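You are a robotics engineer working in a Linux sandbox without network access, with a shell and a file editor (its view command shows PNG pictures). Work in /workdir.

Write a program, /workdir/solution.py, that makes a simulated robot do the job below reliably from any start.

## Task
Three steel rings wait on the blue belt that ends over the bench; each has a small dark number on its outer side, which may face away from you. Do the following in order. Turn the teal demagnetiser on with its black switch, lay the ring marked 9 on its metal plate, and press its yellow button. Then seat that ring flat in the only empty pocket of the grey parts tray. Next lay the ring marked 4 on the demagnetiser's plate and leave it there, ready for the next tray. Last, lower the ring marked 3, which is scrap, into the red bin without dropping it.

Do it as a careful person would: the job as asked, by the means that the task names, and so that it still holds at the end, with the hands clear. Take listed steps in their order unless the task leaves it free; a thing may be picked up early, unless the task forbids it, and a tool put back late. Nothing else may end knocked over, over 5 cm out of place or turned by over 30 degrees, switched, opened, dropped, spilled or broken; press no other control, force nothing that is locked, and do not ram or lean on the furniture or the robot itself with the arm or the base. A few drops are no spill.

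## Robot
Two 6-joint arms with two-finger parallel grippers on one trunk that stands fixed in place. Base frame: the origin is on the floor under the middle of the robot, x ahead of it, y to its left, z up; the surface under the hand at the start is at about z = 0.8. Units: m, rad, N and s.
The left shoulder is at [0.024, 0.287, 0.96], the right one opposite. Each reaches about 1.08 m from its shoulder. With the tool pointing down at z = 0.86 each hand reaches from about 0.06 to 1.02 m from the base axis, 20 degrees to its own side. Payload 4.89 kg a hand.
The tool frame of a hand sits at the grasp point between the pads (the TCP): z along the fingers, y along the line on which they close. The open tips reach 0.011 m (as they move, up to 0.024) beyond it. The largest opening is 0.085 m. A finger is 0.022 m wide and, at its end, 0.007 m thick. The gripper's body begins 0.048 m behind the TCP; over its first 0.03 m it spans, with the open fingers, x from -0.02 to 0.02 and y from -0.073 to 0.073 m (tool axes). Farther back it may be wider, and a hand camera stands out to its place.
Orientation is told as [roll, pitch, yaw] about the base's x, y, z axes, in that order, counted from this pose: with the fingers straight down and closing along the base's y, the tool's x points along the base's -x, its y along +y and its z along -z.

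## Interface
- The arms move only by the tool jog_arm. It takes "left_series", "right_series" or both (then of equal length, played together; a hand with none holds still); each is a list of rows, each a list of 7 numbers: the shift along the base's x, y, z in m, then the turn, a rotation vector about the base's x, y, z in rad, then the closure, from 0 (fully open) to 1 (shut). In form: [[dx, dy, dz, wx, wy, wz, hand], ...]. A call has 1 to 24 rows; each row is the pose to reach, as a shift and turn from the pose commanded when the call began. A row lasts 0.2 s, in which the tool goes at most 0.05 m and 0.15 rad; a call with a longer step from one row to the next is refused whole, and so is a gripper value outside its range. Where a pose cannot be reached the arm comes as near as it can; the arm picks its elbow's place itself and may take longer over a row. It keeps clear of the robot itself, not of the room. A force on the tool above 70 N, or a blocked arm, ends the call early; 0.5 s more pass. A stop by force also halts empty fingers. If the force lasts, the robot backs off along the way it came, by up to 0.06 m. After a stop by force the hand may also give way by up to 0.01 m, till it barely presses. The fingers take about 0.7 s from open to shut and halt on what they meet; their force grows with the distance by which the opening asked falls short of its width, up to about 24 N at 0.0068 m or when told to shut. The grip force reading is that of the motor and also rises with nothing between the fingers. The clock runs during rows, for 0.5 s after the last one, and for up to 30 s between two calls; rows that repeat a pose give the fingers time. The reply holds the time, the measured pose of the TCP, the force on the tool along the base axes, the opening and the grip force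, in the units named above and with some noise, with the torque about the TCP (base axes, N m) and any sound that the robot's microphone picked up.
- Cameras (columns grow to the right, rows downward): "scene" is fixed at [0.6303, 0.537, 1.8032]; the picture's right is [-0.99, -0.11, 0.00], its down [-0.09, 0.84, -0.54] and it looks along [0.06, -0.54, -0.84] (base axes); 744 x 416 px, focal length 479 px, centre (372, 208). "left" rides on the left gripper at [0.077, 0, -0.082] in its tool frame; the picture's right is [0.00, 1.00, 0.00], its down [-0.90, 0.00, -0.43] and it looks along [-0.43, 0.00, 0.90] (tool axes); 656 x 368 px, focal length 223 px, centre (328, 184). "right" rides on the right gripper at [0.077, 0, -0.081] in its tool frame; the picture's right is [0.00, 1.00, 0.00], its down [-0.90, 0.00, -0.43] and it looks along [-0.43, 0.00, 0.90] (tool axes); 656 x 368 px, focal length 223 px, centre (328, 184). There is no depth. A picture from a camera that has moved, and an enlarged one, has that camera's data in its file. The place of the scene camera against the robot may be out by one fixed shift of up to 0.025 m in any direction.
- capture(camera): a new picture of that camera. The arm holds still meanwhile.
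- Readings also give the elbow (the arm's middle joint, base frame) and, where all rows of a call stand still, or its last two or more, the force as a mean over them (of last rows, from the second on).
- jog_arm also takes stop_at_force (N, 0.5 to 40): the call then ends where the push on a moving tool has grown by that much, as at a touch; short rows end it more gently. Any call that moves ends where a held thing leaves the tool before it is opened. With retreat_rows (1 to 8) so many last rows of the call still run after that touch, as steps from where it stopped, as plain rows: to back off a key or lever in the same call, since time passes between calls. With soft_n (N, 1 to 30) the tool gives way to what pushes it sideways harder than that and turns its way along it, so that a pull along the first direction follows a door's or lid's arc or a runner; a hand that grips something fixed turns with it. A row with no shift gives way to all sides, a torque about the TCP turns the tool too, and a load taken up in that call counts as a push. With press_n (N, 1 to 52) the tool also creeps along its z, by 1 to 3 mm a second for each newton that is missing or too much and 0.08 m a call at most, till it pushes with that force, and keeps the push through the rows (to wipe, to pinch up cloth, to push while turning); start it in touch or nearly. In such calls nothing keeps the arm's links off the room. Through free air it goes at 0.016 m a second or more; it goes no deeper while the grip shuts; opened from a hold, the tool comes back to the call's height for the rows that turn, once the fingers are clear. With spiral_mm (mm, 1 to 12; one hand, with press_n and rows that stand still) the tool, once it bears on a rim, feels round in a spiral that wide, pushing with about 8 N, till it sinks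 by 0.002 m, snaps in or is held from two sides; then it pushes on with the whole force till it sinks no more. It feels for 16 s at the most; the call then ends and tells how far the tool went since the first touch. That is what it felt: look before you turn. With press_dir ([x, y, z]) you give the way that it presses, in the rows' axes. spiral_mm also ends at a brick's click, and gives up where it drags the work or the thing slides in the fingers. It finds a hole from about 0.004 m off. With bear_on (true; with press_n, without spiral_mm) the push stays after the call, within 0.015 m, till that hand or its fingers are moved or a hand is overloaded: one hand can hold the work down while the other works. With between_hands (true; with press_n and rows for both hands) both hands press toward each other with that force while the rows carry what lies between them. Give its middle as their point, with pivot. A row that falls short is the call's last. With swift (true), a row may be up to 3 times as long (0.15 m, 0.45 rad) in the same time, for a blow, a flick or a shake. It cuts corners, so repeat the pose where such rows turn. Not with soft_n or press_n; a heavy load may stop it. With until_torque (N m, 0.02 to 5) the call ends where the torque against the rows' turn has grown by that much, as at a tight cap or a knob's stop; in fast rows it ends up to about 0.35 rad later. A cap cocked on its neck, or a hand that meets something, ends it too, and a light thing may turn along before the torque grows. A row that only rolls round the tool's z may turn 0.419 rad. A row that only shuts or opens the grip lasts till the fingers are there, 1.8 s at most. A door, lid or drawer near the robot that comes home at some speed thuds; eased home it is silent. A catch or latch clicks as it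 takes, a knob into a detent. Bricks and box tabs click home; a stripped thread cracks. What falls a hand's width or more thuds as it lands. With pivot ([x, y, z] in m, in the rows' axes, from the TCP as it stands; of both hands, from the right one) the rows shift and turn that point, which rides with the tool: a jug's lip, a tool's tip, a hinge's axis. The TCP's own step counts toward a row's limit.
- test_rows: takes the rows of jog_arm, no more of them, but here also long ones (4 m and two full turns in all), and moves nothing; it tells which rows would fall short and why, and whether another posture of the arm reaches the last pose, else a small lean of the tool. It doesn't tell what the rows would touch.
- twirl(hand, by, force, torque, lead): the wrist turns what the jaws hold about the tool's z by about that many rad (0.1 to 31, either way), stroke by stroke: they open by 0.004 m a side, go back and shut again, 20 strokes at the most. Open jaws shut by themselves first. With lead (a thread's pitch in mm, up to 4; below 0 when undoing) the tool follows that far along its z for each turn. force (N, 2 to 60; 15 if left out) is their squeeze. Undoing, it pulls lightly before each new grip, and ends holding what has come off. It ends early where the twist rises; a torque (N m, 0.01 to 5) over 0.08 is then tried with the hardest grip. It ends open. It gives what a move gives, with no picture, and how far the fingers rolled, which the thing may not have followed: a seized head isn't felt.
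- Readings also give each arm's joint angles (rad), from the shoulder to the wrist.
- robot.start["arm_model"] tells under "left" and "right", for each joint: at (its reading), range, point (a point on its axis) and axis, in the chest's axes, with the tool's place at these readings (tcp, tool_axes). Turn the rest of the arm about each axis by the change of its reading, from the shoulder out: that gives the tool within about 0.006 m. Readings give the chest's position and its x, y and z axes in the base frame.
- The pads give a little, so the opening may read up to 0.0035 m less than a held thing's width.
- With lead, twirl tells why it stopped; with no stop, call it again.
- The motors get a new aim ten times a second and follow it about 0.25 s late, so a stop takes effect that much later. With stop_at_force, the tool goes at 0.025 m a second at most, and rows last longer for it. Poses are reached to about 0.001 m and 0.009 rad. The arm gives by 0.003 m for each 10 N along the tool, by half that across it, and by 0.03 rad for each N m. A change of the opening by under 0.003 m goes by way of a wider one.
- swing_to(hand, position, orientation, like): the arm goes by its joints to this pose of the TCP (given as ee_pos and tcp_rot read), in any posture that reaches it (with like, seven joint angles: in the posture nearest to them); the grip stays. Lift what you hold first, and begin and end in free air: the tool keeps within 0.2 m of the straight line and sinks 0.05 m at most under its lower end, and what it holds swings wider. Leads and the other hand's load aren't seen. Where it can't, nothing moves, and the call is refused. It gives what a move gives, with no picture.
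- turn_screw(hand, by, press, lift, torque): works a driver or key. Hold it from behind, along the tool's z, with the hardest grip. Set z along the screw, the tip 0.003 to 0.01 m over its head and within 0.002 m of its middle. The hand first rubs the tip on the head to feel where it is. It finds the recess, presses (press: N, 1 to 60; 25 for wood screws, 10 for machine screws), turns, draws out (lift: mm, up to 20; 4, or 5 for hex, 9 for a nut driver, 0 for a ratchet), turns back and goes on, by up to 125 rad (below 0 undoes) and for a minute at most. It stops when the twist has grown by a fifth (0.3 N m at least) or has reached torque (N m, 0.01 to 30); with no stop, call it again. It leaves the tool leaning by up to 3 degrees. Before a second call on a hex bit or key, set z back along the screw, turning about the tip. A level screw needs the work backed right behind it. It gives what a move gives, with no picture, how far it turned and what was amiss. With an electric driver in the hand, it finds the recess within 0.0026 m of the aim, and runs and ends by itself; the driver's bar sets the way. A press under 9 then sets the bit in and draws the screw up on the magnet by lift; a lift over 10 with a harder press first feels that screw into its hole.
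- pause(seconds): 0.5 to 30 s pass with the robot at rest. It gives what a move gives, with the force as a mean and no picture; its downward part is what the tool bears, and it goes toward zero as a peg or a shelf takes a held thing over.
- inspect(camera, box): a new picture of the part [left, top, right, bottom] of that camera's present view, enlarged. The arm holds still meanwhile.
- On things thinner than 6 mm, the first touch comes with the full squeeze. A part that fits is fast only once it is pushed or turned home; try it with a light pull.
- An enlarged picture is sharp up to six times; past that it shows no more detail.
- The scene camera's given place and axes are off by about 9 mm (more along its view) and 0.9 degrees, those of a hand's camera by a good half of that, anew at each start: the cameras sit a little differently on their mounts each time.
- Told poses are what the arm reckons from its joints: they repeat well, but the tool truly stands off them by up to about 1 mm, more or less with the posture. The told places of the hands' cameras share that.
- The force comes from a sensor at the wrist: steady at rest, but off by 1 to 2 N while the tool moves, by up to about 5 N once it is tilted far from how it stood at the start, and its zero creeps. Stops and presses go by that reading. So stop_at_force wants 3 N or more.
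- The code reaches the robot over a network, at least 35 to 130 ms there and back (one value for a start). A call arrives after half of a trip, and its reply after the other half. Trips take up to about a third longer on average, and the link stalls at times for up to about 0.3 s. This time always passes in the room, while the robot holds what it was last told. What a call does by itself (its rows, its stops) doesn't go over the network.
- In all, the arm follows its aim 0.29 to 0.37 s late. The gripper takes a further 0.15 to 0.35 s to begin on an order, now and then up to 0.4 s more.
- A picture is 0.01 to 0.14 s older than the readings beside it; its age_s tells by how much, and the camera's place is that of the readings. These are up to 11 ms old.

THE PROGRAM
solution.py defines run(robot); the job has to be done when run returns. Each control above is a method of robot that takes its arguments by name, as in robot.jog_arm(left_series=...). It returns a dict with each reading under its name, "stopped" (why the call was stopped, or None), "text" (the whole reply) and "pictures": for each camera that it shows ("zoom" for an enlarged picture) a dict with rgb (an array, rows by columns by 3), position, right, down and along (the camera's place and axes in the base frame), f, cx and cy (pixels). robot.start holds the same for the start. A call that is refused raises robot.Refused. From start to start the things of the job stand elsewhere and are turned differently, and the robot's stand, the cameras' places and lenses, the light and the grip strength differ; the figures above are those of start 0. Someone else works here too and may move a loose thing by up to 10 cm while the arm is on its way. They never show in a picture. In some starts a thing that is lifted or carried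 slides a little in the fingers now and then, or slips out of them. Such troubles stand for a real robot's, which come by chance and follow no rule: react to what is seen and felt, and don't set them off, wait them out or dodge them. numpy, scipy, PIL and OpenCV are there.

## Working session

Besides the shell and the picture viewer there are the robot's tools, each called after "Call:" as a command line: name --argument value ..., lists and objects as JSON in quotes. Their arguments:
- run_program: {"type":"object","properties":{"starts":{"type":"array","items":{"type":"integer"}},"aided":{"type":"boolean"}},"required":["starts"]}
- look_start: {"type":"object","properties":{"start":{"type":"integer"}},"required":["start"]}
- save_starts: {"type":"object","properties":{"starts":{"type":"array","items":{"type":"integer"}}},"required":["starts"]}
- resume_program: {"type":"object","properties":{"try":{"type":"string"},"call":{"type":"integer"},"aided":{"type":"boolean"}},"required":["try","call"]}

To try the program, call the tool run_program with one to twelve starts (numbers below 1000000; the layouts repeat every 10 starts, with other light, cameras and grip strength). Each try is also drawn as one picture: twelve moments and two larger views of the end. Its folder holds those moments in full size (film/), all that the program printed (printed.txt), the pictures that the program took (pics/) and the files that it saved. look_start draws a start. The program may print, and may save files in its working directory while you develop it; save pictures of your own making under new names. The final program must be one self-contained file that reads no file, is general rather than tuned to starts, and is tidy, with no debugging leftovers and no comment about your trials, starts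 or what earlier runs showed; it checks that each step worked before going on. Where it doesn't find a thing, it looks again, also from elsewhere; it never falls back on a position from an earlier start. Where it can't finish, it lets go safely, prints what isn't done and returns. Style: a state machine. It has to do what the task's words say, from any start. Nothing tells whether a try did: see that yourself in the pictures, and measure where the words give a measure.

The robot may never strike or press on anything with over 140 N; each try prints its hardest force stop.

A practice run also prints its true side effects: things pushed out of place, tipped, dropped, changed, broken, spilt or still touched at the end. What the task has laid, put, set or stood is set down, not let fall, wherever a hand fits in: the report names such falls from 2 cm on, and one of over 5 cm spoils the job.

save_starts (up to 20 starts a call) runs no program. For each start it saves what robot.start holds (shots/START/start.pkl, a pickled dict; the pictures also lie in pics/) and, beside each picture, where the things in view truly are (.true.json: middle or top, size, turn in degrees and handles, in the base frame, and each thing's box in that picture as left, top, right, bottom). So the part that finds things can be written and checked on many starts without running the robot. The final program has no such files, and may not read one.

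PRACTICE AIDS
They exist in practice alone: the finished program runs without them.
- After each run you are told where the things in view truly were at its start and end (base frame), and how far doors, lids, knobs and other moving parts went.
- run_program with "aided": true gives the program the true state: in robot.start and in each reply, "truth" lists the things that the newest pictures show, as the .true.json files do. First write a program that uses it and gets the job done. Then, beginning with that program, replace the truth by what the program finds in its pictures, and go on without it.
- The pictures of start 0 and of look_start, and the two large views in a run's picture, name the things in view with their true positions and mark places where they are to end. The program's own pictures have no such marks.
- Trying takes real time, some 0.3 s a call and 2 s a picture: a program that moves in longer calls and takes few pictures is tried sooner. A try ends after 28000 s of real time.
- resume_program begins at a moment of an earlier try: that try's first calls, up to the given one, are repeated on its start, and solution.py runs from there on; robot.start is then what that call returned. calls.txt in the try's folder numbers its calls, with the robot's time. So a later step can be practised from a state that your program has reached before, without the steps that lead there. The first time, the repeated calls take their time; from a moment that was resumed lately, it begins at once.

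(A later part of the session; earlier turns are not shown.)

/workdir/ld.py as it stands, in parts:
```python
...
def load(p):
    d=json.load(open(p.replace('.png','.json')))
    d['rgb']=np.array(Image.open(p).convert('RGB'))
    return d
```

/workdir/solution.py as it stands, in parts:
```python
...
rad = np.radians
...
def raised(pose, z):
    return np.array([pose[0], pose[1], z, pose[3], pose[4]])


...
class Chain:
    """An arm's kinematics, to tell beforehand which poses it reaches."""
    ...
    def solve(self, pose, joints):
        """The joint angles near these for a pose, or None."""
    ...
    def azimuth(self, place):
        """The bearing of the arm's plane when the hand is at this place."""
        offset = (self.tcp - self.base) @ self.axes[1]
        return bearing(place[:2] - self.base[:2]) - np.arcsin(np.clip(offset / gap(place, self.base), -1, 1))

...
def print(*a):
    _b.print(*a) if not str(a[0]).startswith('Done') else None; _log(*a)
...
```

Call:
run_program --starts '[0,2,3,4,5,6,7,8,9]'

```text
start 0: the program crashed; ended at 16 s after 13 calls; force stops 0; side effects: none; picture: runs/008_start0/film.png
truly, at the start (base frame, m): demagnetiser switch middle [0.822, 0.33, 0.862], turned to 0.0 degrees (shut 0.0, open 60.0); steel ring middle [1.081, -0.205, 0.893], turned 83.0 degrees; demagnetiser plate top [0.82, 0.2, 0.85], turned -90.0 degrees; demagnetiser pulse button middle [0.768, 0.318, 0.856], slid to -0.0 (shut 0.0, open 0.004); third tray pocket top [0.559, 0.157, 0.805], turned -90.0 degrees; steel ring middle [0.745, -0.216, 0.893], turned 111.0 degrees; steel ring middle [0.581, -0.218, 0.893], turned 106.0 degrees; reject bin top [0.323, -0.296, 0.804], turned -154.0 degrees; reject bin middle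 [0.323, -0.296, 0.862], turned -154.0 degrees; steel ring middle [0.559, 0.25, 0.818], turned -90.0 degrees
truly, at the end (base frame, m): demagnetiser switch middle [0.822, 0.33, 0.862], turned to 0.0 degrees (shut 0.0, open 60.0); steel ring middle [1.081, -0.205, 0.893], turned 83.0 degrees; demagnetiser plate top [0.82, 0.2, 0.85], turned -90.0 degrees; demagnetiser pulse button middle [0.768, 0.318, 0.856], slid to -0.0 (shut 0.0, open 0.004); third tray pocket top [0.559, 0.157, 0.805], turned -90.0 degrees; steel ring middle [0.745, -0.216, 0.893], turned 111.0 degrees; steel ring middle [0.581, -0.218, 0.893], turned 106.0 degrees; reject bin top [0.323, -0.296, 0.804], turned -154.0 degrees; steel ring middle [0.652, 0.157, 0.818], turned -90.0 degrees; steel ring middle [0.652, 0.25, 0.818], turned -22.0 degrees; steel ring middle [0.559, 0.25, 0.818], turned -90.0 degrees; parts tray middle [0.605, 0.25, 0.809], turned -90.0 degrees; steel ring middle [0.652, 0.343, 0.818], turned -39.0 degrees; steel ring middle [0.559, 0.343, 0.818], turned -90.0 degrees; bench scale tare button middle [0.524, 0.465, 0.819], slid to -0.0 (shut 0.0, open 0.002); reject bin middle [0.323, -0.296, 0.862], turned -154.0 degrees
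truly, parts that move: demagnetiser switch turns from 0 (shut) to 60 (open) degrees: 0 at the start, 0 to 0 on the way, 0 at the end; demagnetiser pulse button slides from 0 (shut) to 4 (open) mm: -0 at the start, -0 to -0 on the way, -0 at the end; height gauge lever turns from 0 (shut) to 60 (open) degrees: -0 at the start, -0 to -0 on the way, -0 at the end; gauge platen slides from 0 (shut) to 55 (open) mm: -0 at the start, -0 to -0 on the way, -0 at the end; height gauge zero button slides from 0 (shut) to 4 (open) mm: -0 at the start, -0 to -0 on the way, -0 at the end; bench scale tare button slides from 0 (shut) to 2 (open) mm: -0 at the start, -0 to -0 on the way, -0 at the end
timeWarning: divide by zero encountered in divide
  lhs /= scale
  lhs /= scale
 ** On entry to DLASCL parameter number  4 had an illegal value
 ** On entry to DLASCL parameter number  4 had an illegal value
 ** On entry to ZLASCL parameter number  4 had an illegal value
 ** On entry to ZLASCL parameter number  4 had an illegal value
 ** On entry to DLASCL parameter number  5 had an illegal value
 ** On entry to ZLASCL parameter number  4 had an illegal value
Traceback (most recent call last):
  File "solution.py", line 1596, in run
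    Job(robot).run()
    ~~~~~~~~~~~~~~^^
  File "solution.py", line 948, in run
    state, failures = state(), 0
                      ~~~~~^^
  File "solution.py", line 961, in find_equipment
    self.locate_tray(self.left)
    ~~~~~~~~~~~~~~~~^^^^^^^^^^^
  File "solution.py", line 1614, in g
    t=_time.process_time(); r=f(self,*a,**k)
                              ~^^^^^^^^^^^^^
  File "solution.py", line 1156, in locate_tray
    tray = find_tray(rings[:9])
  File "solution.py", line 626, in find_tray
    step, origin = np.polyfit(cells, spots, 1)
                   ~~~~~~~~~~^^^^^^^^^^^^^^^^^
numpy.linalg.LinAlgError: SVD did not converge in Linear Least Squares

start 2: the program ran to its end; ended at 124 s after 80 calls; force stops 0; side effects: none; picture: runs/008_start2/film.png
truly, at the start (base frame, m): demagnetiser switch middle [0.772, 0.28, 0.862], turned to 0.0 degrees (shut 0.0, open 60.0); steel ring middle [1.107, -0.283, 0.893], turned 177.0 degrees; demagnetiser plate top [0.77, 0.15, 0.85], turned -90.0 degrees; demagnetiser pulse button middle [0.718, 0.268, 0.856], slid to -0.0 (shut 0.0, open 0.004); third tray pocket top [0.509, 0.107, 0.805], turned -90.0 degrees; steel ring middle [0.679, -0.269, 0.893], turned -86.0 degrees; steel ring middle [0.504, -0.257, 0.893], turned -167.0 degrees; reject bin top [0.314, -0.358, 0.804], turned 170.0 degrees; steel ring middle [0.509, 0.2, 0.818], turned -90.0 degrees; steel ring middle [0.509, 0.293, 0.818], turned -90.0 degrees; steel ring middle [0.602, 0.2, 0.818], turned -22.0 degrees; steel ring middle [0.602, 0.293, 0.818], turned -39.0 degrees; parts tray middle [0.555, 0.2, 0.809], turned -90.0 degrees; steel ring middle [0.602, 0.107, 0.818], turned -90.0 degrees; bench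 scale tare button middle [0.474, 0.415, 0.819], slid to -0.0 (shut 0.0, open 0.002); bench scale middle [0.56, 0.47, 0.809], turned -90.0 degrees
truly, at the end (base frame, m): demagnetiser switch middle [0.772, 0.28, 0.862], turned to 60.0 degrees (shut 0.0, open 60.0); steel ring middle [1.106, -0.283, 0.893], turned 176.0 degrees; demagnetiser plate top [0.77, 0.15, 0.85], turned -90.0 degrees; demagnetiser pulse button middle [0.718, 0.268, 0.856], slid to -0.0 (shut 0.0, open 0.004); third tray pocket top [0.509, 0.107, 0.805], turned -90.0 degrees; steel ring middle [0.679, -0.269, 0.893], turned -86.0 degrees; steel ring middle [0.504, -0.257, 0.893], turned -167.0 degrees; reject bin top [0.314, -0.358, 0.804], turned 170.0 degrees; ramp roller middle [1.079, -0.441, 0.869], turned to 0.0 degrees (shut 0.0, open 360.0); ramp roller middle [1.069, -0.441, 0.867], turned to 0.0 degrees (shut 0.0, open 360.0); ramp roller middle [1.06, -0.441, 0.866], turned to 0.0 degrees (shut 0.0, open 360.0); ramp roller middle [1.051, -0.441, 0.864], turned to 0.0 degrees (shut 0.0, open 360.0); ramp roller middle [1.042, -0.441, 0.862], turned to 0.0 degrees (shut 0.0, open 360.0); ramp roller middle [1.033, -0.441, 0.861], turned to 0.0 degrees (shut 0.0, open 360.0); ramp roller middle [1.023, -0.441, 0.859], turned to 0.0 degrees (shut 0.0, open 360.0); ramp roller middle [1.014, -0.441, 0.858], turned to 0.0 degrees (shut 0.0, open 360.0)
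truly, parts that move: demagnetiser switch turns from 0 (shut) to 60 (open) degrees: 0 at the start, 0 to 60 on the way, 60 at the end; demagnetiser pulse button slides from 0 (shut) to 4 (open) mm: -0 at the start, -0 to -0 on the way, -0 at the end; bench scale tare button slides from 0 (shut) to 2 (open) mm: -0 at the start, -0 to -0 on the way, -0 at the end; height gauge lever turns from 0 (shut) to 60 (open) degrees: -0 at the start, -0 to -0 on the way, -0 at the end; ramp roller turns from 0 (shut) to 360 (open) degrees: 0 at the start, 0 to 0 on the way, 0 at the end; ramp roller turns from 0 (shut) to 360 (open) degrees: 0 at the start, 0 to 0 on the way, 0 at the end; ramp roller turns from 0 (shut) to 360 (open) degrees: 0 at the start, 0 to 0 on the way, 0 at the end; ramp roller turns from 0 (shut) to 360 (open) degrees: 0 at the start, 0 to 0 on the way, 0 at the end
lay_first_ring: the right hand finds no way to [0.77 0.15 0.92 0.79 0.78]
put_aside: the right hand finds no way to [ 0.79 -0.26  0.95  0.26  0.78]
lay_first_ring: the right hand finds no way to [ 0.5  -0.42  1.16  3.14  0.  ]
lay_first_ring: the right hand finds no way to [ 0.5  -0.42  1.16  3.14  0.  ]
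lay_first_ring: the right hand finds no way to [ 0.5  -0.42  1.16  3.14  0.  ]
lay_first_ring: the right hand finds no way to [ 0.5  -0.42  1.16  3.14  0.  ]
lay_first_ring: the right hand finds no way to [ 0.5  -0.42  1.16  3.14  0.  ]
lay_first_ring: the right hand finds no way to [ 0.5  -0.42  1.16  3.14  0.  ]
lay_first_ring: the right hand finds no way to [ 0.5  -0.42  1.16  3.14  0.  ]
park: the right hand finds no way to [ 0.5  -0.42  1.16  3.14  0.  ]
Not done: lay ring 9 on the plate; press the yellow button; seat ring 9 in the tray; lay ring 4 on the plate; lower ring 3 into the bin

start 3: the program ran to its end; ended at 444 s after 271 calls; force stops 0; side effects: none; picture: runs/008_start3/film.png
truly, at the start (base frame, m): demagnetiser switch middle [0.822, 0.23, 0.862], turned to 0.0 degrees (shut 0.0, open 60.0); steel ring middle [0.862, -0.298, 0.893], turned -127.0 degrees; demagnetiser plate top [0.82, 0.1, 0.85], turned -90.0 degrees; demagnetiser pulse button middle [0.768, 0.218, 0.856], slid to -0.0 (shut 0.0, open 0.004); third tray pocket top [0.559, 0.057, 0.805], turned -90.0 degrees; steel ring middle [0.73, -0.294, 0.893], turned 31.0 degrees; steel ring middle [0.57, -0.285, 0.893], turned 101.0 degrees; reject bin top [0.331, -0.288, 0.804], turned 165.0 degrees; steel ring middle [0.559, 0.15, 0.818], turned -90.0 degrees; steel ring middle [0.559, 0.243, 0.818], turned -90.0 degrees; steel ring middle [0.652, 0.15, 0.818], turned -22.0 degrees; parts tray middle [0.605, 0.15, 0.809], turned -90.0 degrees; steel ring middle [0.652, 0.243, 0.818], turned -39.0 degrees; steel ring middle [0.652, 0.057, 0.818], turned -90.0 degrees; bench scale tare button middle [0.524, 0.365, 0.819], slid to -0.0 (shut 0.0, open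 0.002); reject bin middle [0.331, -0.288, 0.862], turned 165.0 degrees
truly, at the end (base frame, m): demagnetiser switch middle [0.822, 0.23, 0.862], turned to 60.0 degrees (shut 0.0, open 60.0); steel ring middle [0.558, 0.057, 0.818], turned 24.0 degrees; demagnetiser plate top [0.82, 0.1, 0.85], turned -90.0 degrees; demagnetiser pulse button middle [0.768, 0.218, 0.856], slid to -0.0 (shut 0.0, open 0.004); third tray pocket top [0.559, 0.057, 0.805], turned -90.0 degrees; steel ring middle [0.819, 0.098, 0.863], turned 31.0 degrees; steel ring middle [0.313, -0.283, 0.817], turned 106.0 degrees; reject bin top [0.331, -0.288, 0.804], turned 165.0 degrees; bench scale tare button middle [0.524, 0.365, 0.819], slid to -0.0 (shut 0.0, open 0.002); bench scale middle [0.61, 0.42, 0.809], turned -90.0 degrees; reject bin middle [0.331, -0.288, 0.862], turned 165.0 degrees; steel ring middle [0.559, 0.243, 0.818], turned -90.0 degrees; steel ring middle [0.652, 0.243, 0.818], turned -39.0 degrees; steel ring middle [0.559, 0.15, 0.818], turned -90.0 degrees
truly, parts that move: demagnetiser switch turns from 0 (shut) to 60 (open) degrees: 0 at the start, 0 to 60 on the way, 60 at the end; demagnetiser pulse button slides from 0 (shut) to 4 (open) mm: -0 at the start, -0 to 3.5 on the way, -0 at the end; bench scale tare button slides from 0 (shut) to 2 (open) mm: -0 at the start, -0 to -0 on the way, -0 at the end; ramp roller turns from 0 (shut) to 360 (open) degrees: 0 at the start, 0 to 0 on the way, 0 at the end; ramp roller turns from 0 (shut) to 360 (open) degrees: 0 at the start, 0 to 0 on the way, 0 at the end; ramp roller turns from 0 (shut) to 360 (open) degrees: 0 at the start, 0 to 0 on the way, 0 at the end; ramp roller turns from 0 (shut) to 360 (open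) degrees: 0 at the start, 0 to 0 on the way, 0 at the end; ramp roller turns from 0 (shut) to 360 (open) degrees: 0 at the start, 0 to 0 on the way, 0 at the end
seat_first_ring: the pocket does not stay in its place
The job is done.

start 4: the program crashed; ended at 26 s after 19 calls; force stops 0; side effects: none; picture: runs/008_start4/film.png
truly, at the start (base frame, m): demagnetiser switch middle [0.822, 0.23, 0.862], turned to 0.0 degrees (shut 0.0, open 60.0); steel ring middle [1.05, -0.312, 0.893], turned 53.0 degrees; demagnetiser plate top [0.82, 0.1, 0.85], turned -90.0 degrees; demagnetiser pulse button middle [0.768, 0.218, 0.856], slid to -0.0 (shut 0.0, open 0.004); third tray pocket top [0.559, 0.057, 0.805], turned -90.0 degrees; steel ring middle [0.78, -0.314, 0.893], turned -98.0 degrees; steel ring middle [0.561, -0.291, 0.893], turned -56.0 degrees; steel ring middle [0.559, 0.15, 0.818], turned -90.0 degrees; reject bin middle [0.336, -0.42, 0.862], turned -134.0 degrees; steel ring middle [0.559, 0.243, 0.818], turned -90.0 degrees; parts tray middle [0.605, 0.15, 0.809], turned -90.0 degrees; steel ring middle [0.652, 0.15, 0.818], turned -22.0 degrees; steel ring middle [0.652, 0.057, 0.818], turned -90.0 degrees; steel ring middle [0.652, 0.243, 0.818], turned -39.0 degrees
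truly, at the end (base frame, m): demagnetiser switch middle [0.822, 0.23, 0.862], turned to 0.0 degrees (shut 0.0, open 60.0); steel ring middle [1.05, -0.312, 0.893], turned 53.0 degrees; demagnetiser plate top [0.82, 0.1, 0.85], turned -90.0 degrees; demagnetiser pulse button middle [0.768, 0.218, 0.856], slid to -0.0 (shut 0.0, open 0.004); third tray pocket top [0.559, 0.057, 0.805], turned -90.0 degrees; steel ring middle [0.78, -0.314, 0.893], turned -98.0 degrees; steel ring middle [0.561, -0.291, 0.893], turned -56.0 degrees; reject bin top [0.336, -0.42, 0.804], turned -134.0 degrees; steel ring middle [0.559, 0.15, 0.818], turned -90.0 degrees; steel ring middle [0.652, 0.15, 0.818], turned -22.0 degrees; parts tray middle [0.605, 0.15, 0.809], turned -90.0 degrees; steel ring middle [0.559, 0.243, 0.818], turned -90.0 degrees; steel ring middle [0.652, 0.243, 0.818], turned -39.0 degrees; steel ring middle [0.652, 0.057, 0.818], turned -90.0 degrees; bench scale tare button middle [0.524, 0.365, 0.819], slid to -0.0 (shut 0.0, open 0.002); bench scale middle [0.61, 0.42, 0.809], turned -90.0 degrees
truly, parts that move: demagnetiser switch turns from 0 (shut) to 60 (open) degrees: 0 at the start, 0 to 0 on the way, 0 at the end; demagnetiser pulse button slides from 0 (shut) to 4 (open) mm: -0 at the start, -0 to -0 on the way, -0 at the end; bench scale tare button slides from 0 (shut) to 2 (open) mm: -0 at the start, -0 to -0 on the way, -0 at the end
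timeWarning: divide by zero encountered in divide
  lhs /= scale
  lhs /= scale
 ** On entry to DLASCL parameter number  4 had an illegal value
 ** On entry to DLASCL parameter number  4 had an illegal value
 ** On entry to ZLASCL parameter number  4 had an illegal value
 ** On entry to ZLASCL parameter number  4 had an illegal value
 ** On entry to DLASCL parameter number  5 had an illegal value
 ** On entry to ZLASCL parameter number  4 had an illegal value
Traceback (most recent call last):
  File "solution.py", line 1596, in run
    Job(robot).run()
    ~~~~~~~~~~~~~~^^
  File "solution.py", line 948, in run
    state, failures = state(), 0
                      ~~~~~^^
  File "solution.py", line 965, in find_equipment
    self.locate_tray(self.left)
    ~~~~~~~~~~~~~~~~^^^^^^^^^^^
  File "solution.py", line 1614, in g
    t=_time.process_time(); r=f(self,*a,**k)
                              ~^^^^^^^^^^^^^
  File "solution.py", line 1156, in locate_tray
    tray = find_tray(rings[:9])
  File "solution.py", line 626, in find_tray
    step, origin = np.polyfit(cells, spots, 1)
                   ~~~~~~~~~~^^^^^^^^^^^^^^^^^
numpy.linalg.LinAlgError: SVD did not converge in Linear Least Squares

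start 5: the program ran to its end; ended at 302 s after 186 calls; force stops 0; side effects: none; picture: runs/008_start5/film.png
truly, at the start (base frame, m): demagnetiser switch middle [0.872, 0.23, 0.862], turned to 0.0 degrees (shut 0.0, open 60.0); steel ring middle [0.973, -0.292, 0.893], turned 124.0 degrees; demagnetiser plate top [0.87, 0.1, 0.85], turned -90.0 degrees; demagnetiser pulse button middle [0.818, 0.218, 0.856], slid to -0.0 (shut 0.0, open 0.004); third tray pocket top [0.609, 0.057, 0.805], turned -90.0 degrees; steel ring middle [0.81, -0.289, 0.893], turned 99.0 degrees; steel ring middle [0.617, -0.308, 0.893], turned 31.0 degrees; reject bin top [0.378, -0.469, 0.804], turned 46.0 degrees; steel ring middle [0.609, 0.15, 0.818], turned -90.0 degrees; steel ring middle [0.609, 0.243, 0.818], turned -90.0 degrees; reject bin middle [0.378, -0.469, 0.862], turned 46.0 degrees; parts tray middle [0.655, 0.15, 0.809], turned -90.0 degrees; steel ring middle [0.702, 0.15, 0.818], turned -22.0 degrees; steel ring middle [0.702, 0.243, 0.818], turned -39.0 degrees; bench scale tare button middle [0.574, 0.365, 0.819], slid to -0.0 (shut 0.0, open 0.002); steel ring middle [0.702, 0.057, 0.818], turned -90.0 degrees
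truly, at the end (base frame, m): demagnetiser switch middle [0.872, 0.23, 0.862], turned to 60.0 degrees (shut 0.0, open 60.0); steel ring middle [0.61, 0.057, 0.818], turned 124.0 degrees; demagnetiser plate top [0.87, 0.1, 0.85], turned -90.0 degrees; demagnetiser pulse button middle [0.818, 0.218, 0.856], slid to -0.0 (shut 0.0, open 0.004); third tray pocket top [0.609, 0.057, 0.805], turned -90.0 degrees; steel ring middle [0.87, 0.101, 0.863], turned 99.0 degrees; steel ring middle [0.365, -0.483, 0.817], turned 43.0 degrees; reject bin top [0.378, -0.469, 0.804], turned 46.0 degrees; reject bin middle [0.378, -0.469, 0.862], turned 46.0 degrees; bench scale tare button middle [0.574, 0.365, 0.819], slid to -0.0 (shut 0.0, open 0.002); bench scale middle [0.66, 0.42, 0.809], turned -90.0 degrees; steel ring middle [0.609, 0.243, 0.818], turned -90.0 degrees; steel ring middle [0.702, 0.243, 0.818], turned -39.0 degrees; steel ring middle [0.609, 0.15, 0.818], turned -90.0 degrees
truly, parts that move: demagnetiser switch turns from 0 (shut) to 60 (open) degrees: 0 at the start, 0 to 60 on the way, 60 at the end; demagnetiser pulse button slides from 0 (shut) to 4 (open) mm: -0 at the start, -0 to 3.6 on the way, -0 at the end; bench scale tare button slides from 0 (shut) to 2 (open) mm: -0 at the start, -0 to -0 on the way, -0 at the end; ramp roller turns from 0 (shut) to 360 (open) degrees: 0 at the start, 0 to 0 on the way, 0 at the end; ramp roller turns from 0 (shut) to 360 (open) degrees: 0 at the start, 0 to 0 on the way, 0 at the end; ramp roller turns from 0 (shut) to 360 (open) degrees: 0 at the start, 0 to 0 on the way, 0 at the end; ramp roller turns from 0 (shut) to 360 (open) degrees: 0 at the start, 0 to 0 on the way, 0 at the end; ramp roller turns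 from 0 (shut) to 360 (open) degrees: 0 at the start, 0 to 0 on the way, 0 at the end
The job is done.

start 6: the program crashed; ended at 5 s after 4 calls; force stops 0; side effects: none; picture: runs/008_start6/film.png
truly, at the start (base frame, m): demagnetiser switch middle [0.822, 0.28, 0.862], turned to 0.0 degrees (shut 0.0, open 60.0); steel ring middle [1.032, -0.273, 0.893], turned -2.0 degrees; demagnetiser plate top [0.82, 0.15, 0.85], turned -90.0 degrees; demagnetiser pulse button middle [0.768, 0.268, 0.856], slid to -0.0 (shut 0.0, open 0.004); third tray pocket top [0.559, 0.107, 0.805], turned -90.0 degrees; steel ring middle [0.793, -0.256, 0.893], turned 120.0 degrees; steel ring middle [0.576, -0.253, 0.893], turned 77.0 degrees; reject bin top [0.331, -0.436, 0.804], turned 82.0 degrees; steel ring middle [0.559, 0.293, 0.818], turned -90.0 degrees; steel ring middle [0.559, 0.2, 0.818], turned -90.0 degrees; steel ring middle [0.652, 0.293, 0.818], turned -39.0 degrees; steel ring middle [0.652, 0.2, 0.818], turned -22.0 degrees; parts tray middle [0.605, 0.2, 0.809], turned -90.0 degrees; bench scale tare button middle [0.524, 0.415, 0.819], slid to -0.0 (shut 0.0, open 0.002); steel ring middle [0.652, 0.107, 0.818], turned -90.0 degrees; bench scale middle [0.61, 0.47, 0.809], turned -90.0 degrees
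truly, at the end (base frame, m): demagnetiser switch middle [0.822, 0.28, 0.862], turned to 0.0 degrees (shut 0.0, open 60.0); steel ring middle [1.032, -0.273, 0.893], turned -2.0 degrees; demagnetiser plate top [0.82, 0.15, 0.85], turned -90.0 degrees; demagnetiser pulse button middle [0.768, 0.268, 0.856], slid to -0.0 (shut 0.0, open 0.004); third tray pocket top [0.559, 0.107, 0.805], turned -90.0 degrees; steel ring middle [0.793, -0.256, 0.893], turned 120.0 degrees; steel ring middle [0.576, -0.253, 0.893], turned 77.0 degrees; reject bin top [0.331, -0.436, 0.804], turned 82.0 degrees; steel ring middle [0.652, 0.293, 0.818], turned -39.0 degrees; steel ring middle [0.559, 0.293, 0.818], turned -90.0 degrees; steel ring middle [0.652, 0.2, 0.818], turned -22.0 degrees; steel ring middle [0.559, 0.2, 0.818], turned -90.0 degrees; parts tray middle [0.605, 0.2, 0.809], turned -90.0 degrees; steel ring middle [0.652, 0.107, 0.818], turned -90.0 degrees; bench scale tare button middle [0.524, 0.415, 0.819], slid to -0.0 (shut 0.0, open 0.002); bench scale middle [0.61, 0.47, 0.809], turned -90.0 degrees
truly, parts that move: demagnetiser switch turns from 0 (shut) to 60 (open) degrees: 0 at the start, 0 to 0 on the way, 0 at the end; demagnetiser pulse button slides from 0 (shut) to 4 (open) mm: -0 at the start, -0 to -0 on the way, -0 at the end; bench scale tare button slides from 0 (shut) to 2 (open) mm: -0 at the start, -0 to -0 on the way, -0 at the end
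timeWarning: divide by zero encountered in divide
  lhs /= scale
  lhs /= scale
 ** On entry to DLASCL parameter number  4 had an illegal value
 ** On entry to DLASCL parameter number  4 had an illegal value
 ** On entry to ZLASCL parameter number  4 had an illegal value
 ** On entry to ZLASCL parameter number  4 had an illegal value
 ** On entry to DLASCL parameter number  5 had an illegal value
 ** On entry to ZLASCL parameter number  4 had an illegal value
Traceback (most recent call last):
  File "solution.py", line 1596, in run
    Job(robot).run()
    ~~~~~~~~~~~~~~^^
  File "solution.py", line 948, in run
    state, failures = state(), 0
                      ~~~~~^^
  File "solution.py", line 961, in find_equipment
    self.locate_tray(self.left)
    ~~~~~~~~~~~~~~~~^^^^^^^^^^^
  File "solution.py", line 1614, in g
    t=_time.process_time(); r=f(self,*a,**k)
                              ~^^^^^^^^^^^^^
  File "solution.py", line 1156, in locate_tray
    tray = find_tray(rings[:9])
  File "solution.py", line 626, in find_tray
    step, origin = np.polyfit(cells, spots, 1)
                   ~~~~~~~~~~^^^^^^^^^^^^^^^^^
numpy.linalg.LinAlgError: SVD did not converge in Linear Least Squares

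start 7: the program ran to its end; ended at 143 s after 88 calls; force stops 0; side effects: none; picture: runs/008_start7/film.png
truly, at the start (base frame, m): demagnetiser switch middle [0.822, 0.23, 0.862], turned to 0.0 degrees (shut 0.0, open 60.0); steel ring middle [0.896, -0.308, 0.893], turned -161.0 degrees; demagnetiser plate top [0.82, 0.1, 0.85], turned -90.0 degrees; demagnetiser pulse button middle [0.768, 0.218, 0.856], slid to -0.0 (shut 0.0, open 0.004); third tray pocket top [0.559, 0.057, 0.805], turned -90.0 degrees; steel ring middle [0.693, -0.319, 0.893], turned 118.0 degrees; steel ring middle [0.569, -0.331, 0.893], turned 5.0 degrees; reject bin top [0.329, -0.126, 0.804], turned 65.0 degrees; steel ring middle [0.559, 0.243, 0.818], turned -90.0 degrees; steel ring middle [0.559, 0.15, 0.818], turned -90.0 degrees; steel ring middle [0.652, 0.243, 0.818], turned -39.0 degrees; parts tray middle [0.605, 0.15, 0.809], turned -90.0 degrees; steel ring middle [0.652, 0.15, 0.818], turned -22.0 degrees; bench scale tare button middle [0.524, 0.365, 0.819], slid to -0.0 (shut 0.0, open 0.002); steel ring middle [0.652, 0.057, 0.818], turned -90.0 degrees; reject bin middle [0.329, -0.126, 0.862], turned 65.0 degrees
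truly, at the end (base frame, m): demagnetiser switch middle [0.822, 0.23, 0.862], turned to 60.0 degrees (shut 0.0, open 60.0); steel ring middle [0.821, 0.102, 0.863], turned -161.0 degrees; demagnetiser plate top [0.82, 0.1, 0.85], turned -90.0 degrees; demagnetiser pulse button middle [0.768, 0.218, 0.856], slid to -0.0 (shut 0.0, open 0.004); third tray pocket top [0.559, 0.057, 0.805], turned -90.0 degrees; steel ring middle [0.693, -0.319, 0.893], turned 118.0 degrees; steel ring middle [0.569, -0.331, 0.893], turned 5.0 degrees; steel ring middle [0.652, 0.057, 0.818], turned -90.0 degrees; steel ring middle [0.652, 0.15, 0.818], turned -22.0 degrees; steel ring middle [0.652, 0.243, 0.818], turned -39.0 degrees; parts tray middle [0.605, 0.15, 0.809], turned -90.0 degrees; steel ring middle [0.559, 0.15, 0.818], turned -90.0 degrees; steel ring middle [0.559, 0.243, 0.818], turned -90.0 degrees; bench scale tare button middle [0.524, 0.365, 0.819], slid to -0.0 (shut 0.0, open 0.002); bench scale middle [0.61, 0.42, 0.809], turned -90.0 degrees; wiping cloth middle [0.837, 0.433, 0.801], its own corners [[0.722, 0.542, 0.801], [0.725, 0.325, 0.802], [0.945, 0.327, 0.801], [0.942, 0.544, 0.802]], 100% lying open
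truly, parts that move: demagnetiser switch turns from 0 (shut) to 60 (open) degrees: 0 at the start, 0 to 60 on the way, 60 at the end; demagnetiser pulse button slides from 0 (shut) to 4 (open) mm: -0 at the start, -0 to -0 on the way, -0 at the end; bench scale tare button slides from 0 (shut) to 2 (open) mm: -0 at the start, -0 to -0 on the way, -0 at the end; ramp roller turns from 0 (shut) to 360 (open) degrees: 0 at the start, 0 to 0 on the way, 0 at the end; ramp roller turns from 0 (shut) to 360 (open) degrees: 0 at the start, 0 to 0 on the way, 0 at the end; ramp roller turns from 0 (shut) to 360 (open) degrees: 0 at the start, 0 to 0 on the way, 0 at the end; ramp roller turns from 0 (shut) to 360 (open) degrees: 0 at the start, 0 to 0 on the way, 0 at the end; ramp roller turns from 0 (shut) to 360 (open) degrees: 0 at the start, 0 to 0 on the way, 0 at the end
pulse: the right hand finds no way to [ 0.5  -0.42  1.16  3.14  0.  ]
pulse: the right hand finds no way to [ 0.5  -0.42  1.16  3.14  0.  ]
pulse: the right hand finds no way to [ 0.5  -0.42  1.16  3.14  0.  ]
pulse: the right hand finds no way to [ 0.5  -0.42  1.16  3.14  0.  ]
pulse: the right hand finds no way to [ 0.5  -0.42  1.16  3.14  0.  ]
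pulse: the right hand finds no way to [ 0.5  -0.42  1.16  3.14  0.  ]
pulse: the right hand finds no way to [ 0.5  -0.42  1.16  3.14  0.  ]
pulse: the right hand finds no way to [ 0.5  -0.42  1.16  3.14  0.  ]
park: the right hand finds no way to [ 0.5  -0.42  1.16  3.14  0.  ]
Not done: press the yellow button; seat ring 9 in the tray; lay ring 4 on the plate; lower ring 3 into the bin

start 8: the program ran to its end; ended at 311 s after 198 calls; force stops 0; side effects: none; picture: runs/008_start8/film.png
truly, at the start (base frame, m): demagnetiser switch middle [0.822, 0.23, 0.862], turned to 0.0 degrees (shut 0.0, open 60.0); steel ring middle [0.957, -0.334, 0.893], turned -5.0 degrees; demagnetiser plate top [0.82, 0.1, 0.85], turned -90.0 degrees; demagnetiser pulse button middle [0.768, 0.218, 0.856], slid to -0.0 (shut 0.0, open 0.004); third tray pocket top [0.559, 0.057, 0.805], turned -90.0 degrees; steel ring middle [0.723, -0.3, 0.893], turned 9.0 degrees; steel ring middle [0.607, -0.31, 0.893], turned -20.0 degrees; reject bin top [0.35, -0.224, 0.804], turned -52.0 degrees; steel ring middle [0.559, 0.243, 0.818], turned -90.0 degrees; steel ring middle [0.559, 0.15, 0.818], turned -90.0 degrees; bench scale tare button middle [0.524, 0.365, 0.819], slid to -0.0 (shut 0.0, open 0.002); steel ring middle [0.652, 0.243, 0.818], turned -39.0 degrees; parts tray middle [0.605, 0.15, 0.809], turned -90.0 degrees; steel ring middle [0.652, 0.15, 0.818], turned -22.0 degrees; reject bin middle [0.35, -0.224, 0.862], turned -52.0 degrees; bench scale middle [0.61, 0.42, 0.809], turned -90.0 degrees
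truly, at the end (base frame, m): demagnetiser switch middle [0.822, 0.23, 0.862], turned to 60.0 degrees (shut 0.0, open 60.0); steel ring middle [0.559, 0.057, 0.818], turned -6.0 degrees; demagnetiser plate top [0.82, 0.1, 0.85], turned -90.0 degrees; demagnetiser pulse button middle [0.768, 0.218, 0.856], slid to -0.0 (shut 0.0, open 0.004); third tray pocket top [0.559, 0.057, 0.805], turned -90.0 degrees; steel ring middle [0.821, 0.102, 0.863], turned 9.0 degrees; steel ring middle [0.338, -0.21, 0.817], turned -23.0 degrees; reject bin top [0.35, -0.224, 0.804], turned -52.0 degrees; bench scale tare button middle [0.524, 0.365, 0.819], slid to -0.0 (shut 0.0, open 0.002); bench scale middle [0.61, 0.42, 0.809], turned -90.0 degrees; steel ring middle [0.559, 0.243, 0.818], turned -90.0 degrees; reject bin middle [0.35, -0.224, 0.862], turned -52.0 degrees; steel ring middle [0.652, 0.243, 0.818], turned -39.0 degrees; steel ring middle [0.559, 0.15, 0.818], turned -90.0 degrees
truly, parts that move: demagnetiser switch turns from 0 (shut) to 60 (open) degrees: 0 at the start, 0 to 60 on the way, 60 at the end; demagnetiser pulse button slides from 0 (shut) to 4 (open) mm: -0 at the start, -0 to 3.4 on the way, -0 at the end; bench scale tare button slides from 0 (shut) to 2 (open) mm: -0 at the start, -0 to -0 on the way, -0 at the end; ramp roller turns from 0 (shut) to 360 (open) degrees: 0 at the start, 0 to 0 on the way, 0 at the end; ramp roller turns from 0 (shut) to 360 (open) degrees: 0 at the start, 0 to 0 on the way, 0 at the end; ramp roller turns from 0 (shut) to 360 (open) degrees: 0 at the start, 0 to 0 on the way, 0 at the end; ramp roller turns from 0 (shut) to 360 (open) degrees: 0 at the start, 0 to 0 on the way, 0 at the end; ramp roller turns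 from 0 (shut) to 360 (open) degrees: 0 at the start, 0 to 0 on the way, 0 at the end
find_belt_rings: the right camera's views of a ring do not agree
The job is done.

start 9: the program ran to its end; ended at 307 s after 192 calls; force stops 0; side effects: none; picture: runs/008_start9/film.png
truly, at the start (base frame, m): demagnetiser switch middle [0.872, 0.28, 0.862], turned to 0.0 degrees (shut 0.0, open 60.0); steel ring middle [0.882, -0.241, 0.893], turned 104.0 degrees; demagnetiser plate top [0.87, 0.15, 0.85], turned -90.0 degrees; demagnetiser pulse button middle [0.818, 0.268, 0.856], slid to -0.0 (shut 0.0, open 0.004); third tray pocket top [0.609, 0.107, 0.805], turned -90.0 degrees; steel ring middle [0.745, -0.26, 0.893], turned -65.0 degrees; steel ring middle [0.657, -0.26, 0.893], turned -20.0 degrees; reject bin top [0.438, -0.181, 0.804], turned -19.0 degrees; reject bin middle [0.438, -0.181, 0.862], turned -19.0 degrees; steel ring middle [0.609, 0.293, 0.818], turned -90.0 degrees; steel ring middle [0.609, 0.2, 0.818], turned -90.0 degrees
truly, at the end (base frame, m): demagnetiser switch middle [0.872, 0.28, 0.862], turned to 60.0 degrees (shut 0.0, open 60.0); steel ring middle [0.608, 0.107, 0.818], turned 104.0 degrees; demagnetiser plate top [0.87, 0.15, 0.85], turned -90.0 degrees; demagnetiser pulse button middle [0.818, 0.268, 0.856], slid to -0.0 (shut 0.0, open 0.004); third tray pocket top [0.609, 0.107, 0.805], turned -90.0 degrees; steel ring middle [0.87, 0.15, 0.863], turned -65.0 degrees; steel ring middle [0.42, -0.174, 0.817], turned -20.0 degrees; reject bin top [0.438, -0.181, 0.804], turned -19.0 degrees; bench scale tare button middle [0.574, 0.415, 0.819], slid to -0.0 (shut 0.0, open 0.002); steel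 ring middle [0.609, 0.293, 0.818], turned -90.0 degrees; bench scale middle [0.66, 0.47, 0.809], turned -90.0 degrees; reject bin middle [0.438, -0.181, 0.862], turned -19.0 degrees; steel ring middle [0.702, 0.293, 0.818], turned -39.0 degrees; steel ring middle [0.609, 0.2, 0.818], turned -90.0 degrees; height gauge lever middle [0.698, -0.743, 0.938], turned to -0.0 degrees (shut 0.0, open 60.0); parts tray middle [0.655, 0.2, 0.809], turned -90.0 degrees
truly, parts that move: demagnetiser switch turns from 0 (shut) to 60 (open) degrees: 0 at the start, 0 to 60 on the way, 60 at the end; demagnetiser pulse button slides from 0 (shut) to 4 (open) mm: -0 at the start, -0 to 3.4 on the way, -0 at the end; height gauge lever turns from 0 (shut) to 60 (open) degrees: -0 at the start, -0 to -0 on the way, -0 at the end; bench scale tare button slides from 0 (shut) to 2 (open) mm: -0 at the start, -0 to -0 on the way, -0 at the end; gauge block drawer slides from 0 (shut) to 360 (open) mm: 0 at the start, 0 to 0 on the way, 0 at the end; ramp roller turns from 0 (shut) to 360 (open) degrees: 0 at the start, 0 to 0 on the way, 0 at the end; ramp roller turns from 0 (shut) to 360 (open) degrees: 0 at the start, 0 to 0 on the way, 0 at the end; ramp roller turns from 0 (shut) to 360 (open) degrees: 0 at the start, 0 to 0 on the way, 0 at the end
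The job is done.
```

```bash
cd /workdir; for s in 2 7; do echo "== $s"; grep -n -B9 -m1 "finds no way" runs/008_start$s/trace.txt | cut -c1-200; done; echo == 3; sed -n '/press the yellow/,/seat ring 9/p' runs/008_start3/trace.txt | grep -v "jog" | cut -c1-150; echo == 8; grep -B8 -A9 "do not agree" runs/008_start8/trace.txt | cut -c1-200; grep -h figures runs/008*/trace.txt
```

```text
== 2
33-   . plan the plate right pick 20 lean 45 drop 45 cpu 1.3
34-   . sight (1.1062 -0.2836 0.9049 y177 t0.1) 
35-   . sight (1.1063 -0.2832 0.9049 y177 t0.5) 
36-   . jog r t=116 [1.1061 -0.2830 0.8996 | 20 45.1] F[-1.1  0.2  1.5] M[-0.07  0.05 -0.04] op 0.0853 {'stop_at_force': 4}   
37-   . sight (1.1062 -0.2832 0.9050 y177 t0.9) 
38-   . set_opening r t=119 (0.0,) -> 0.0797 grip 32.8 F[-1.6  0.3  1.2] 
39-   . jog r t=122 [1.1061 -0.2837 0.9753 | 20 45.2] F[-0.8  0.2 -3.2] M[-0.05 -0.01 -0.06] op 0.0797    
40-   . sight (1.1062 -0.2831 0.9813 y177 t2.1) 
41-   . holding_pose [0.7688 0.1478 0.8700 | 45 44.9] 
42:lay_first_ring: the right hand finds no way to [0.77 0.15 0.92 0.79 0.78]
== 7
48-   . jog r t=128 [0.8201 0.0994 0.9751 | 65 9.7] F[-0.2  0.2 -3.7] M[-0.03 -0.04 -0.01] op 0.0796    
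49-   . jog r t=130 [0.8205 0.0998 0.9186 | 65 9.6] F[-0.4  0.7 -2.7] M[-0.12 -0.04 -0.01] op 0.0796    
50-   . sight (0.8199 0.0998 0.9227 y-161 t0.4) 
51-   . holding_pose [0.8201 0.1002 0.8719 | 65 9.5] 
52-   . jog r t=132 [0.8195 0.1001 0.8840 | 65 9.6] F[-0.5  0.3 -3. ] M[-0.04 -0.06  0.  ] op 0.0796    
53-   . jog r t=135 [0.8200 0.1003 0.8722 | 65 9.7] F[-0.4  0.4 -0.9] M[-0.02 -0.01 -0.01] op 0.0796 {'stop_at_force': 5} stopped in row 12 (right hand): touch;  lies on the row's line, as far  
54-   . set_opening r t=137 (0.085,) -> 0.0850 grip 0.2 F[-0.7  0.7  1. ] 
55-   . sight (0.8198 0.1008 0.8759 y-161 t0.1) 
56-Done: lay ring 9 on the plate.
57:pulse: the right hand finds no way to [ 0.5  -0.42  1.16  3.14  0.  ]
== 3
Done: press the yellow button.
   . plan the pocket left pick 225 lean 0 drop 225 
   . sight (0.8195 0.0990 0.8749 y-112 t0.3) 
   . sight (0.8196 0.0989 0.8748 y-112 t0.3) 
   . sight (0.8196 0.0991 0.8749 y-112 t0.1) 
   . set_opening l t=186 (0.0,) -> 0.0796 grip 32.2 F[ 0.9 -1.   0. ] 
   . sight (0.8191 0.0994 0.9749 y-112 t0.2) 
   . holding_pose [0.5585 0.0574 0.8313 | 225 0.0] 
   . locate_tray [0.5588 0.0571 0.805 ] 0.0 cpu 1.5
   . recheck moved cpu 1.6
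   . sight (0.7253 0.1498 1.0316 y-156 t0.1) 
   . holding_pose [0.5590 0.0573 0.8308 | 225 -0.2] 
   . locate_tray [0.5588 0.0569 0.805 ] 0.0 cpu 1.5
   . recheck moved cpu 1.6
   . sight (0.7259 0.1503 1.0308 y-157 t0.2) 
   . holding_pose [0.5587 0.0568 0.8307 | 225 -0.2] 
   . locate_tray [0.5589 0.0571 0.805 ] 0.0 cpu 1.7
   . recheck moved cpu 1.7
   . sight (0.7257 0.1496 1.0305 y-156 t0.0) 
   . holding_pose [0.5588 0.0570 0.8311 | 225 -0.2] 
   . locate_tray [0.5589 0.0572 0.805 ] 0.0 cpu 1.5
   . recheck moved cpu 1.6
seat_first_ring: the pocket does not stay in its place
   . sight (0.7254 0.1496 1.0302 y-157 t0.6) 
   . holding_pose [0.8199 0.0991 0.8752 | 0 -0.1] 
   . sight (0.8197 0.0989 0.9222 y24 t0.3) 
   . holding_pose [0.8202 0.0991 0.8749 | 0 0.1] 
   . set_opening l t=313 (0.085,) -> 0.0852 grip 0.0 F[ 0.1 -0.3  0.2] 
   . sight (0.8193 0.0990 0.8750 y24 t0.2) 
   . plan the pocket left pick 45 lean 0 drop 45 
   . sight (0.8192 0.0992 0.8752 y24 t0.2) 
   . sight (0.8193 0.0990 0.8750 y24 t0.3) 
   . sight (0.8194 0.0989 0.8751 y24 t0.3) 
   . set_opening l t=330 (0.0,) -> 0.0800 grip 32.5 F[0.2 0.  0.7] 
   . sight (0.8192 0.0993 0.9749 y23 t0.8) 
   . holding_pose [0.5587 0.0570 0.8304 | 45 -0.0] 
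   . sight (0.5594 0.0576 0.9009 y24 t0.6) 
   . holding_pose [0.5586 0.0569 0.8304 | 45 0.0] 
   . set_opening l t=347 (0.085,) -> 0.0852 grip 0.1 F[ 0.5 -0.5  0.8] 
   . sight (0.5589 0.0571 0.8306 y23 t0.3) 
Done: seat ring 9 in the tray.
== 8
   . read_switch [0.8222 0.2302 0.847 ] -61 
Done: switch the demagnetiser on.
   . locate_belt_rings [ 0.529 -0.31   0.88 ] ['(0.6138 -0.3095 0.9037 y-20 t0.9)', '(0.7293 -0.2997 0.9048 y9 t1.0)', '(0.9622 -0.3344 0.9075 y-5 t0.6)'] 
   . sight (0.6047 -0.3071 0.9051 y-20 t0.6) 
   . sight (0.5856 -0.3048 0.9048 y-20 t0.6) 
   . sight None at [ 0.614 -0.309  0.904] 
   . sight None at [ 0.614 -0.309  0.904] 
   . sight None at [ 0.614 -0.309  0.904] 
find_belt_rings: the right camera's views of a ring do not agree
   . locate_belt_rings [ 0.529 -0.31   0.88 ] ['(0.5840 -0.3047 0.9029 y-21 t0.7)', '(0.7293 -0.2996 0.9045 y9 t0.7)', '(0.9627 -0.3347 0.9064 y-5 t0.8)'] 
   . sight (0.5747 -0.3026 0.9047 y-21 t0.6) 
   . sight (0.5752 -0.3032 0.9046 y-20 t0.5) 
   . sight (0.5812 -0.3043 0.9047 y-20 t0.5) 
   . sight (0.5810 -0.3102 0.9048 y-20 t0.7) 
   . sight (0.5815 -0.3096 0.9052 y-21 t0.3) 
   . calibrate [-3.2  1.5 -1.1] [-0.13 -0.41 -0.23] 
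   . locate_belt_rings [ 0.52 -0.31  0.88] ['(0.5787 -0.3063 0.9061 y-20 t0.3)', '(0.7240 -0.3011 0.9065 y9 t0.3)', '(0.9571 -0.3359 0.9071 y-5 t0.2)'] 
   . locate_bin [ 0.3504 -0.2249  0.8   ] 216.9 
   . figures 0.34
   . figures 0.34
   . figures 0.37
   . figures 0.36
```

```bash
cd /workdir && cat > an6.py <<'E'
import pickle
from solution import *
for s,p,g in ((7,[0.82,0.1003,0.927,rad(65),rad(9.7)],[0.5,-0.42,1.16,np.pi,0]),(2,[1.1061,-0.2837,0.9753,rad(20),rad(45.2)],[0.7688,0.1478,0.917,rad(45),rad(44.9)])):
    st=pickle.load(open(f'shots/{s}/start.pkl','rb'))
    c=Chain(st['arm_model']['right'],np.array(st['chest position']))
    print(s,'base',c.base.round(4),'low',c.low.round(2),'high',c.high.round(2))
    c.low[2]=0.0
    p=np.array(p); az=c.azimuth(p); j0=np.array([c.sense*az,0.3,1.5,1.7,1.57,c.sense*(az+np.pi-p[3])])
    for z in (p[2]-0.06,p[2],0.975,1.0):
        j=c.solve(raised(p,z),j0.copy()); print(z,None if j is None else j.round(3))
E
python3 an6.py; grep -n "jog" runs/008_start7/calls.txt | tail -3 | cut -c1-300
```

```text
7 base [ 0.06   -0.4203  0.96  ] low [-2.92 -1.61  0.2  -1.1  -2.92 -3.  ] high [2.92 1.9  2.81 4.71 2.92 3.  ]
0.867 [0.426 1.146 0.534 1.809 1.461 2.44 ]
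0.927 [0.426 1.133 0.405 1.668 1.461 2.44 ]
0.975 [0.426 1.179 0.191 1.499 1.461 2.44 ]
1.0 None
2 base [ 0.0599 -0.4201  0.96  ] low [-2.92 -1.61  0.2  -1.1  -2.92 -3.  ] high [2.92 1.9  2.81 4.71 2.92 3.  ]
0.9153 [-0.064  1.345  0.321  2.411  1.282  2.842]
0.9753 [-0.064  1.329  0.201  2.275  1.282  2.842]
0.975 [-0.064  1.329  0.202  2.276  1.282  2.842]
1.0 None
85:85 138.9 s jog_arm
86:86 140.8 s jog_arm
88:88 143.0 s jog_arm
```

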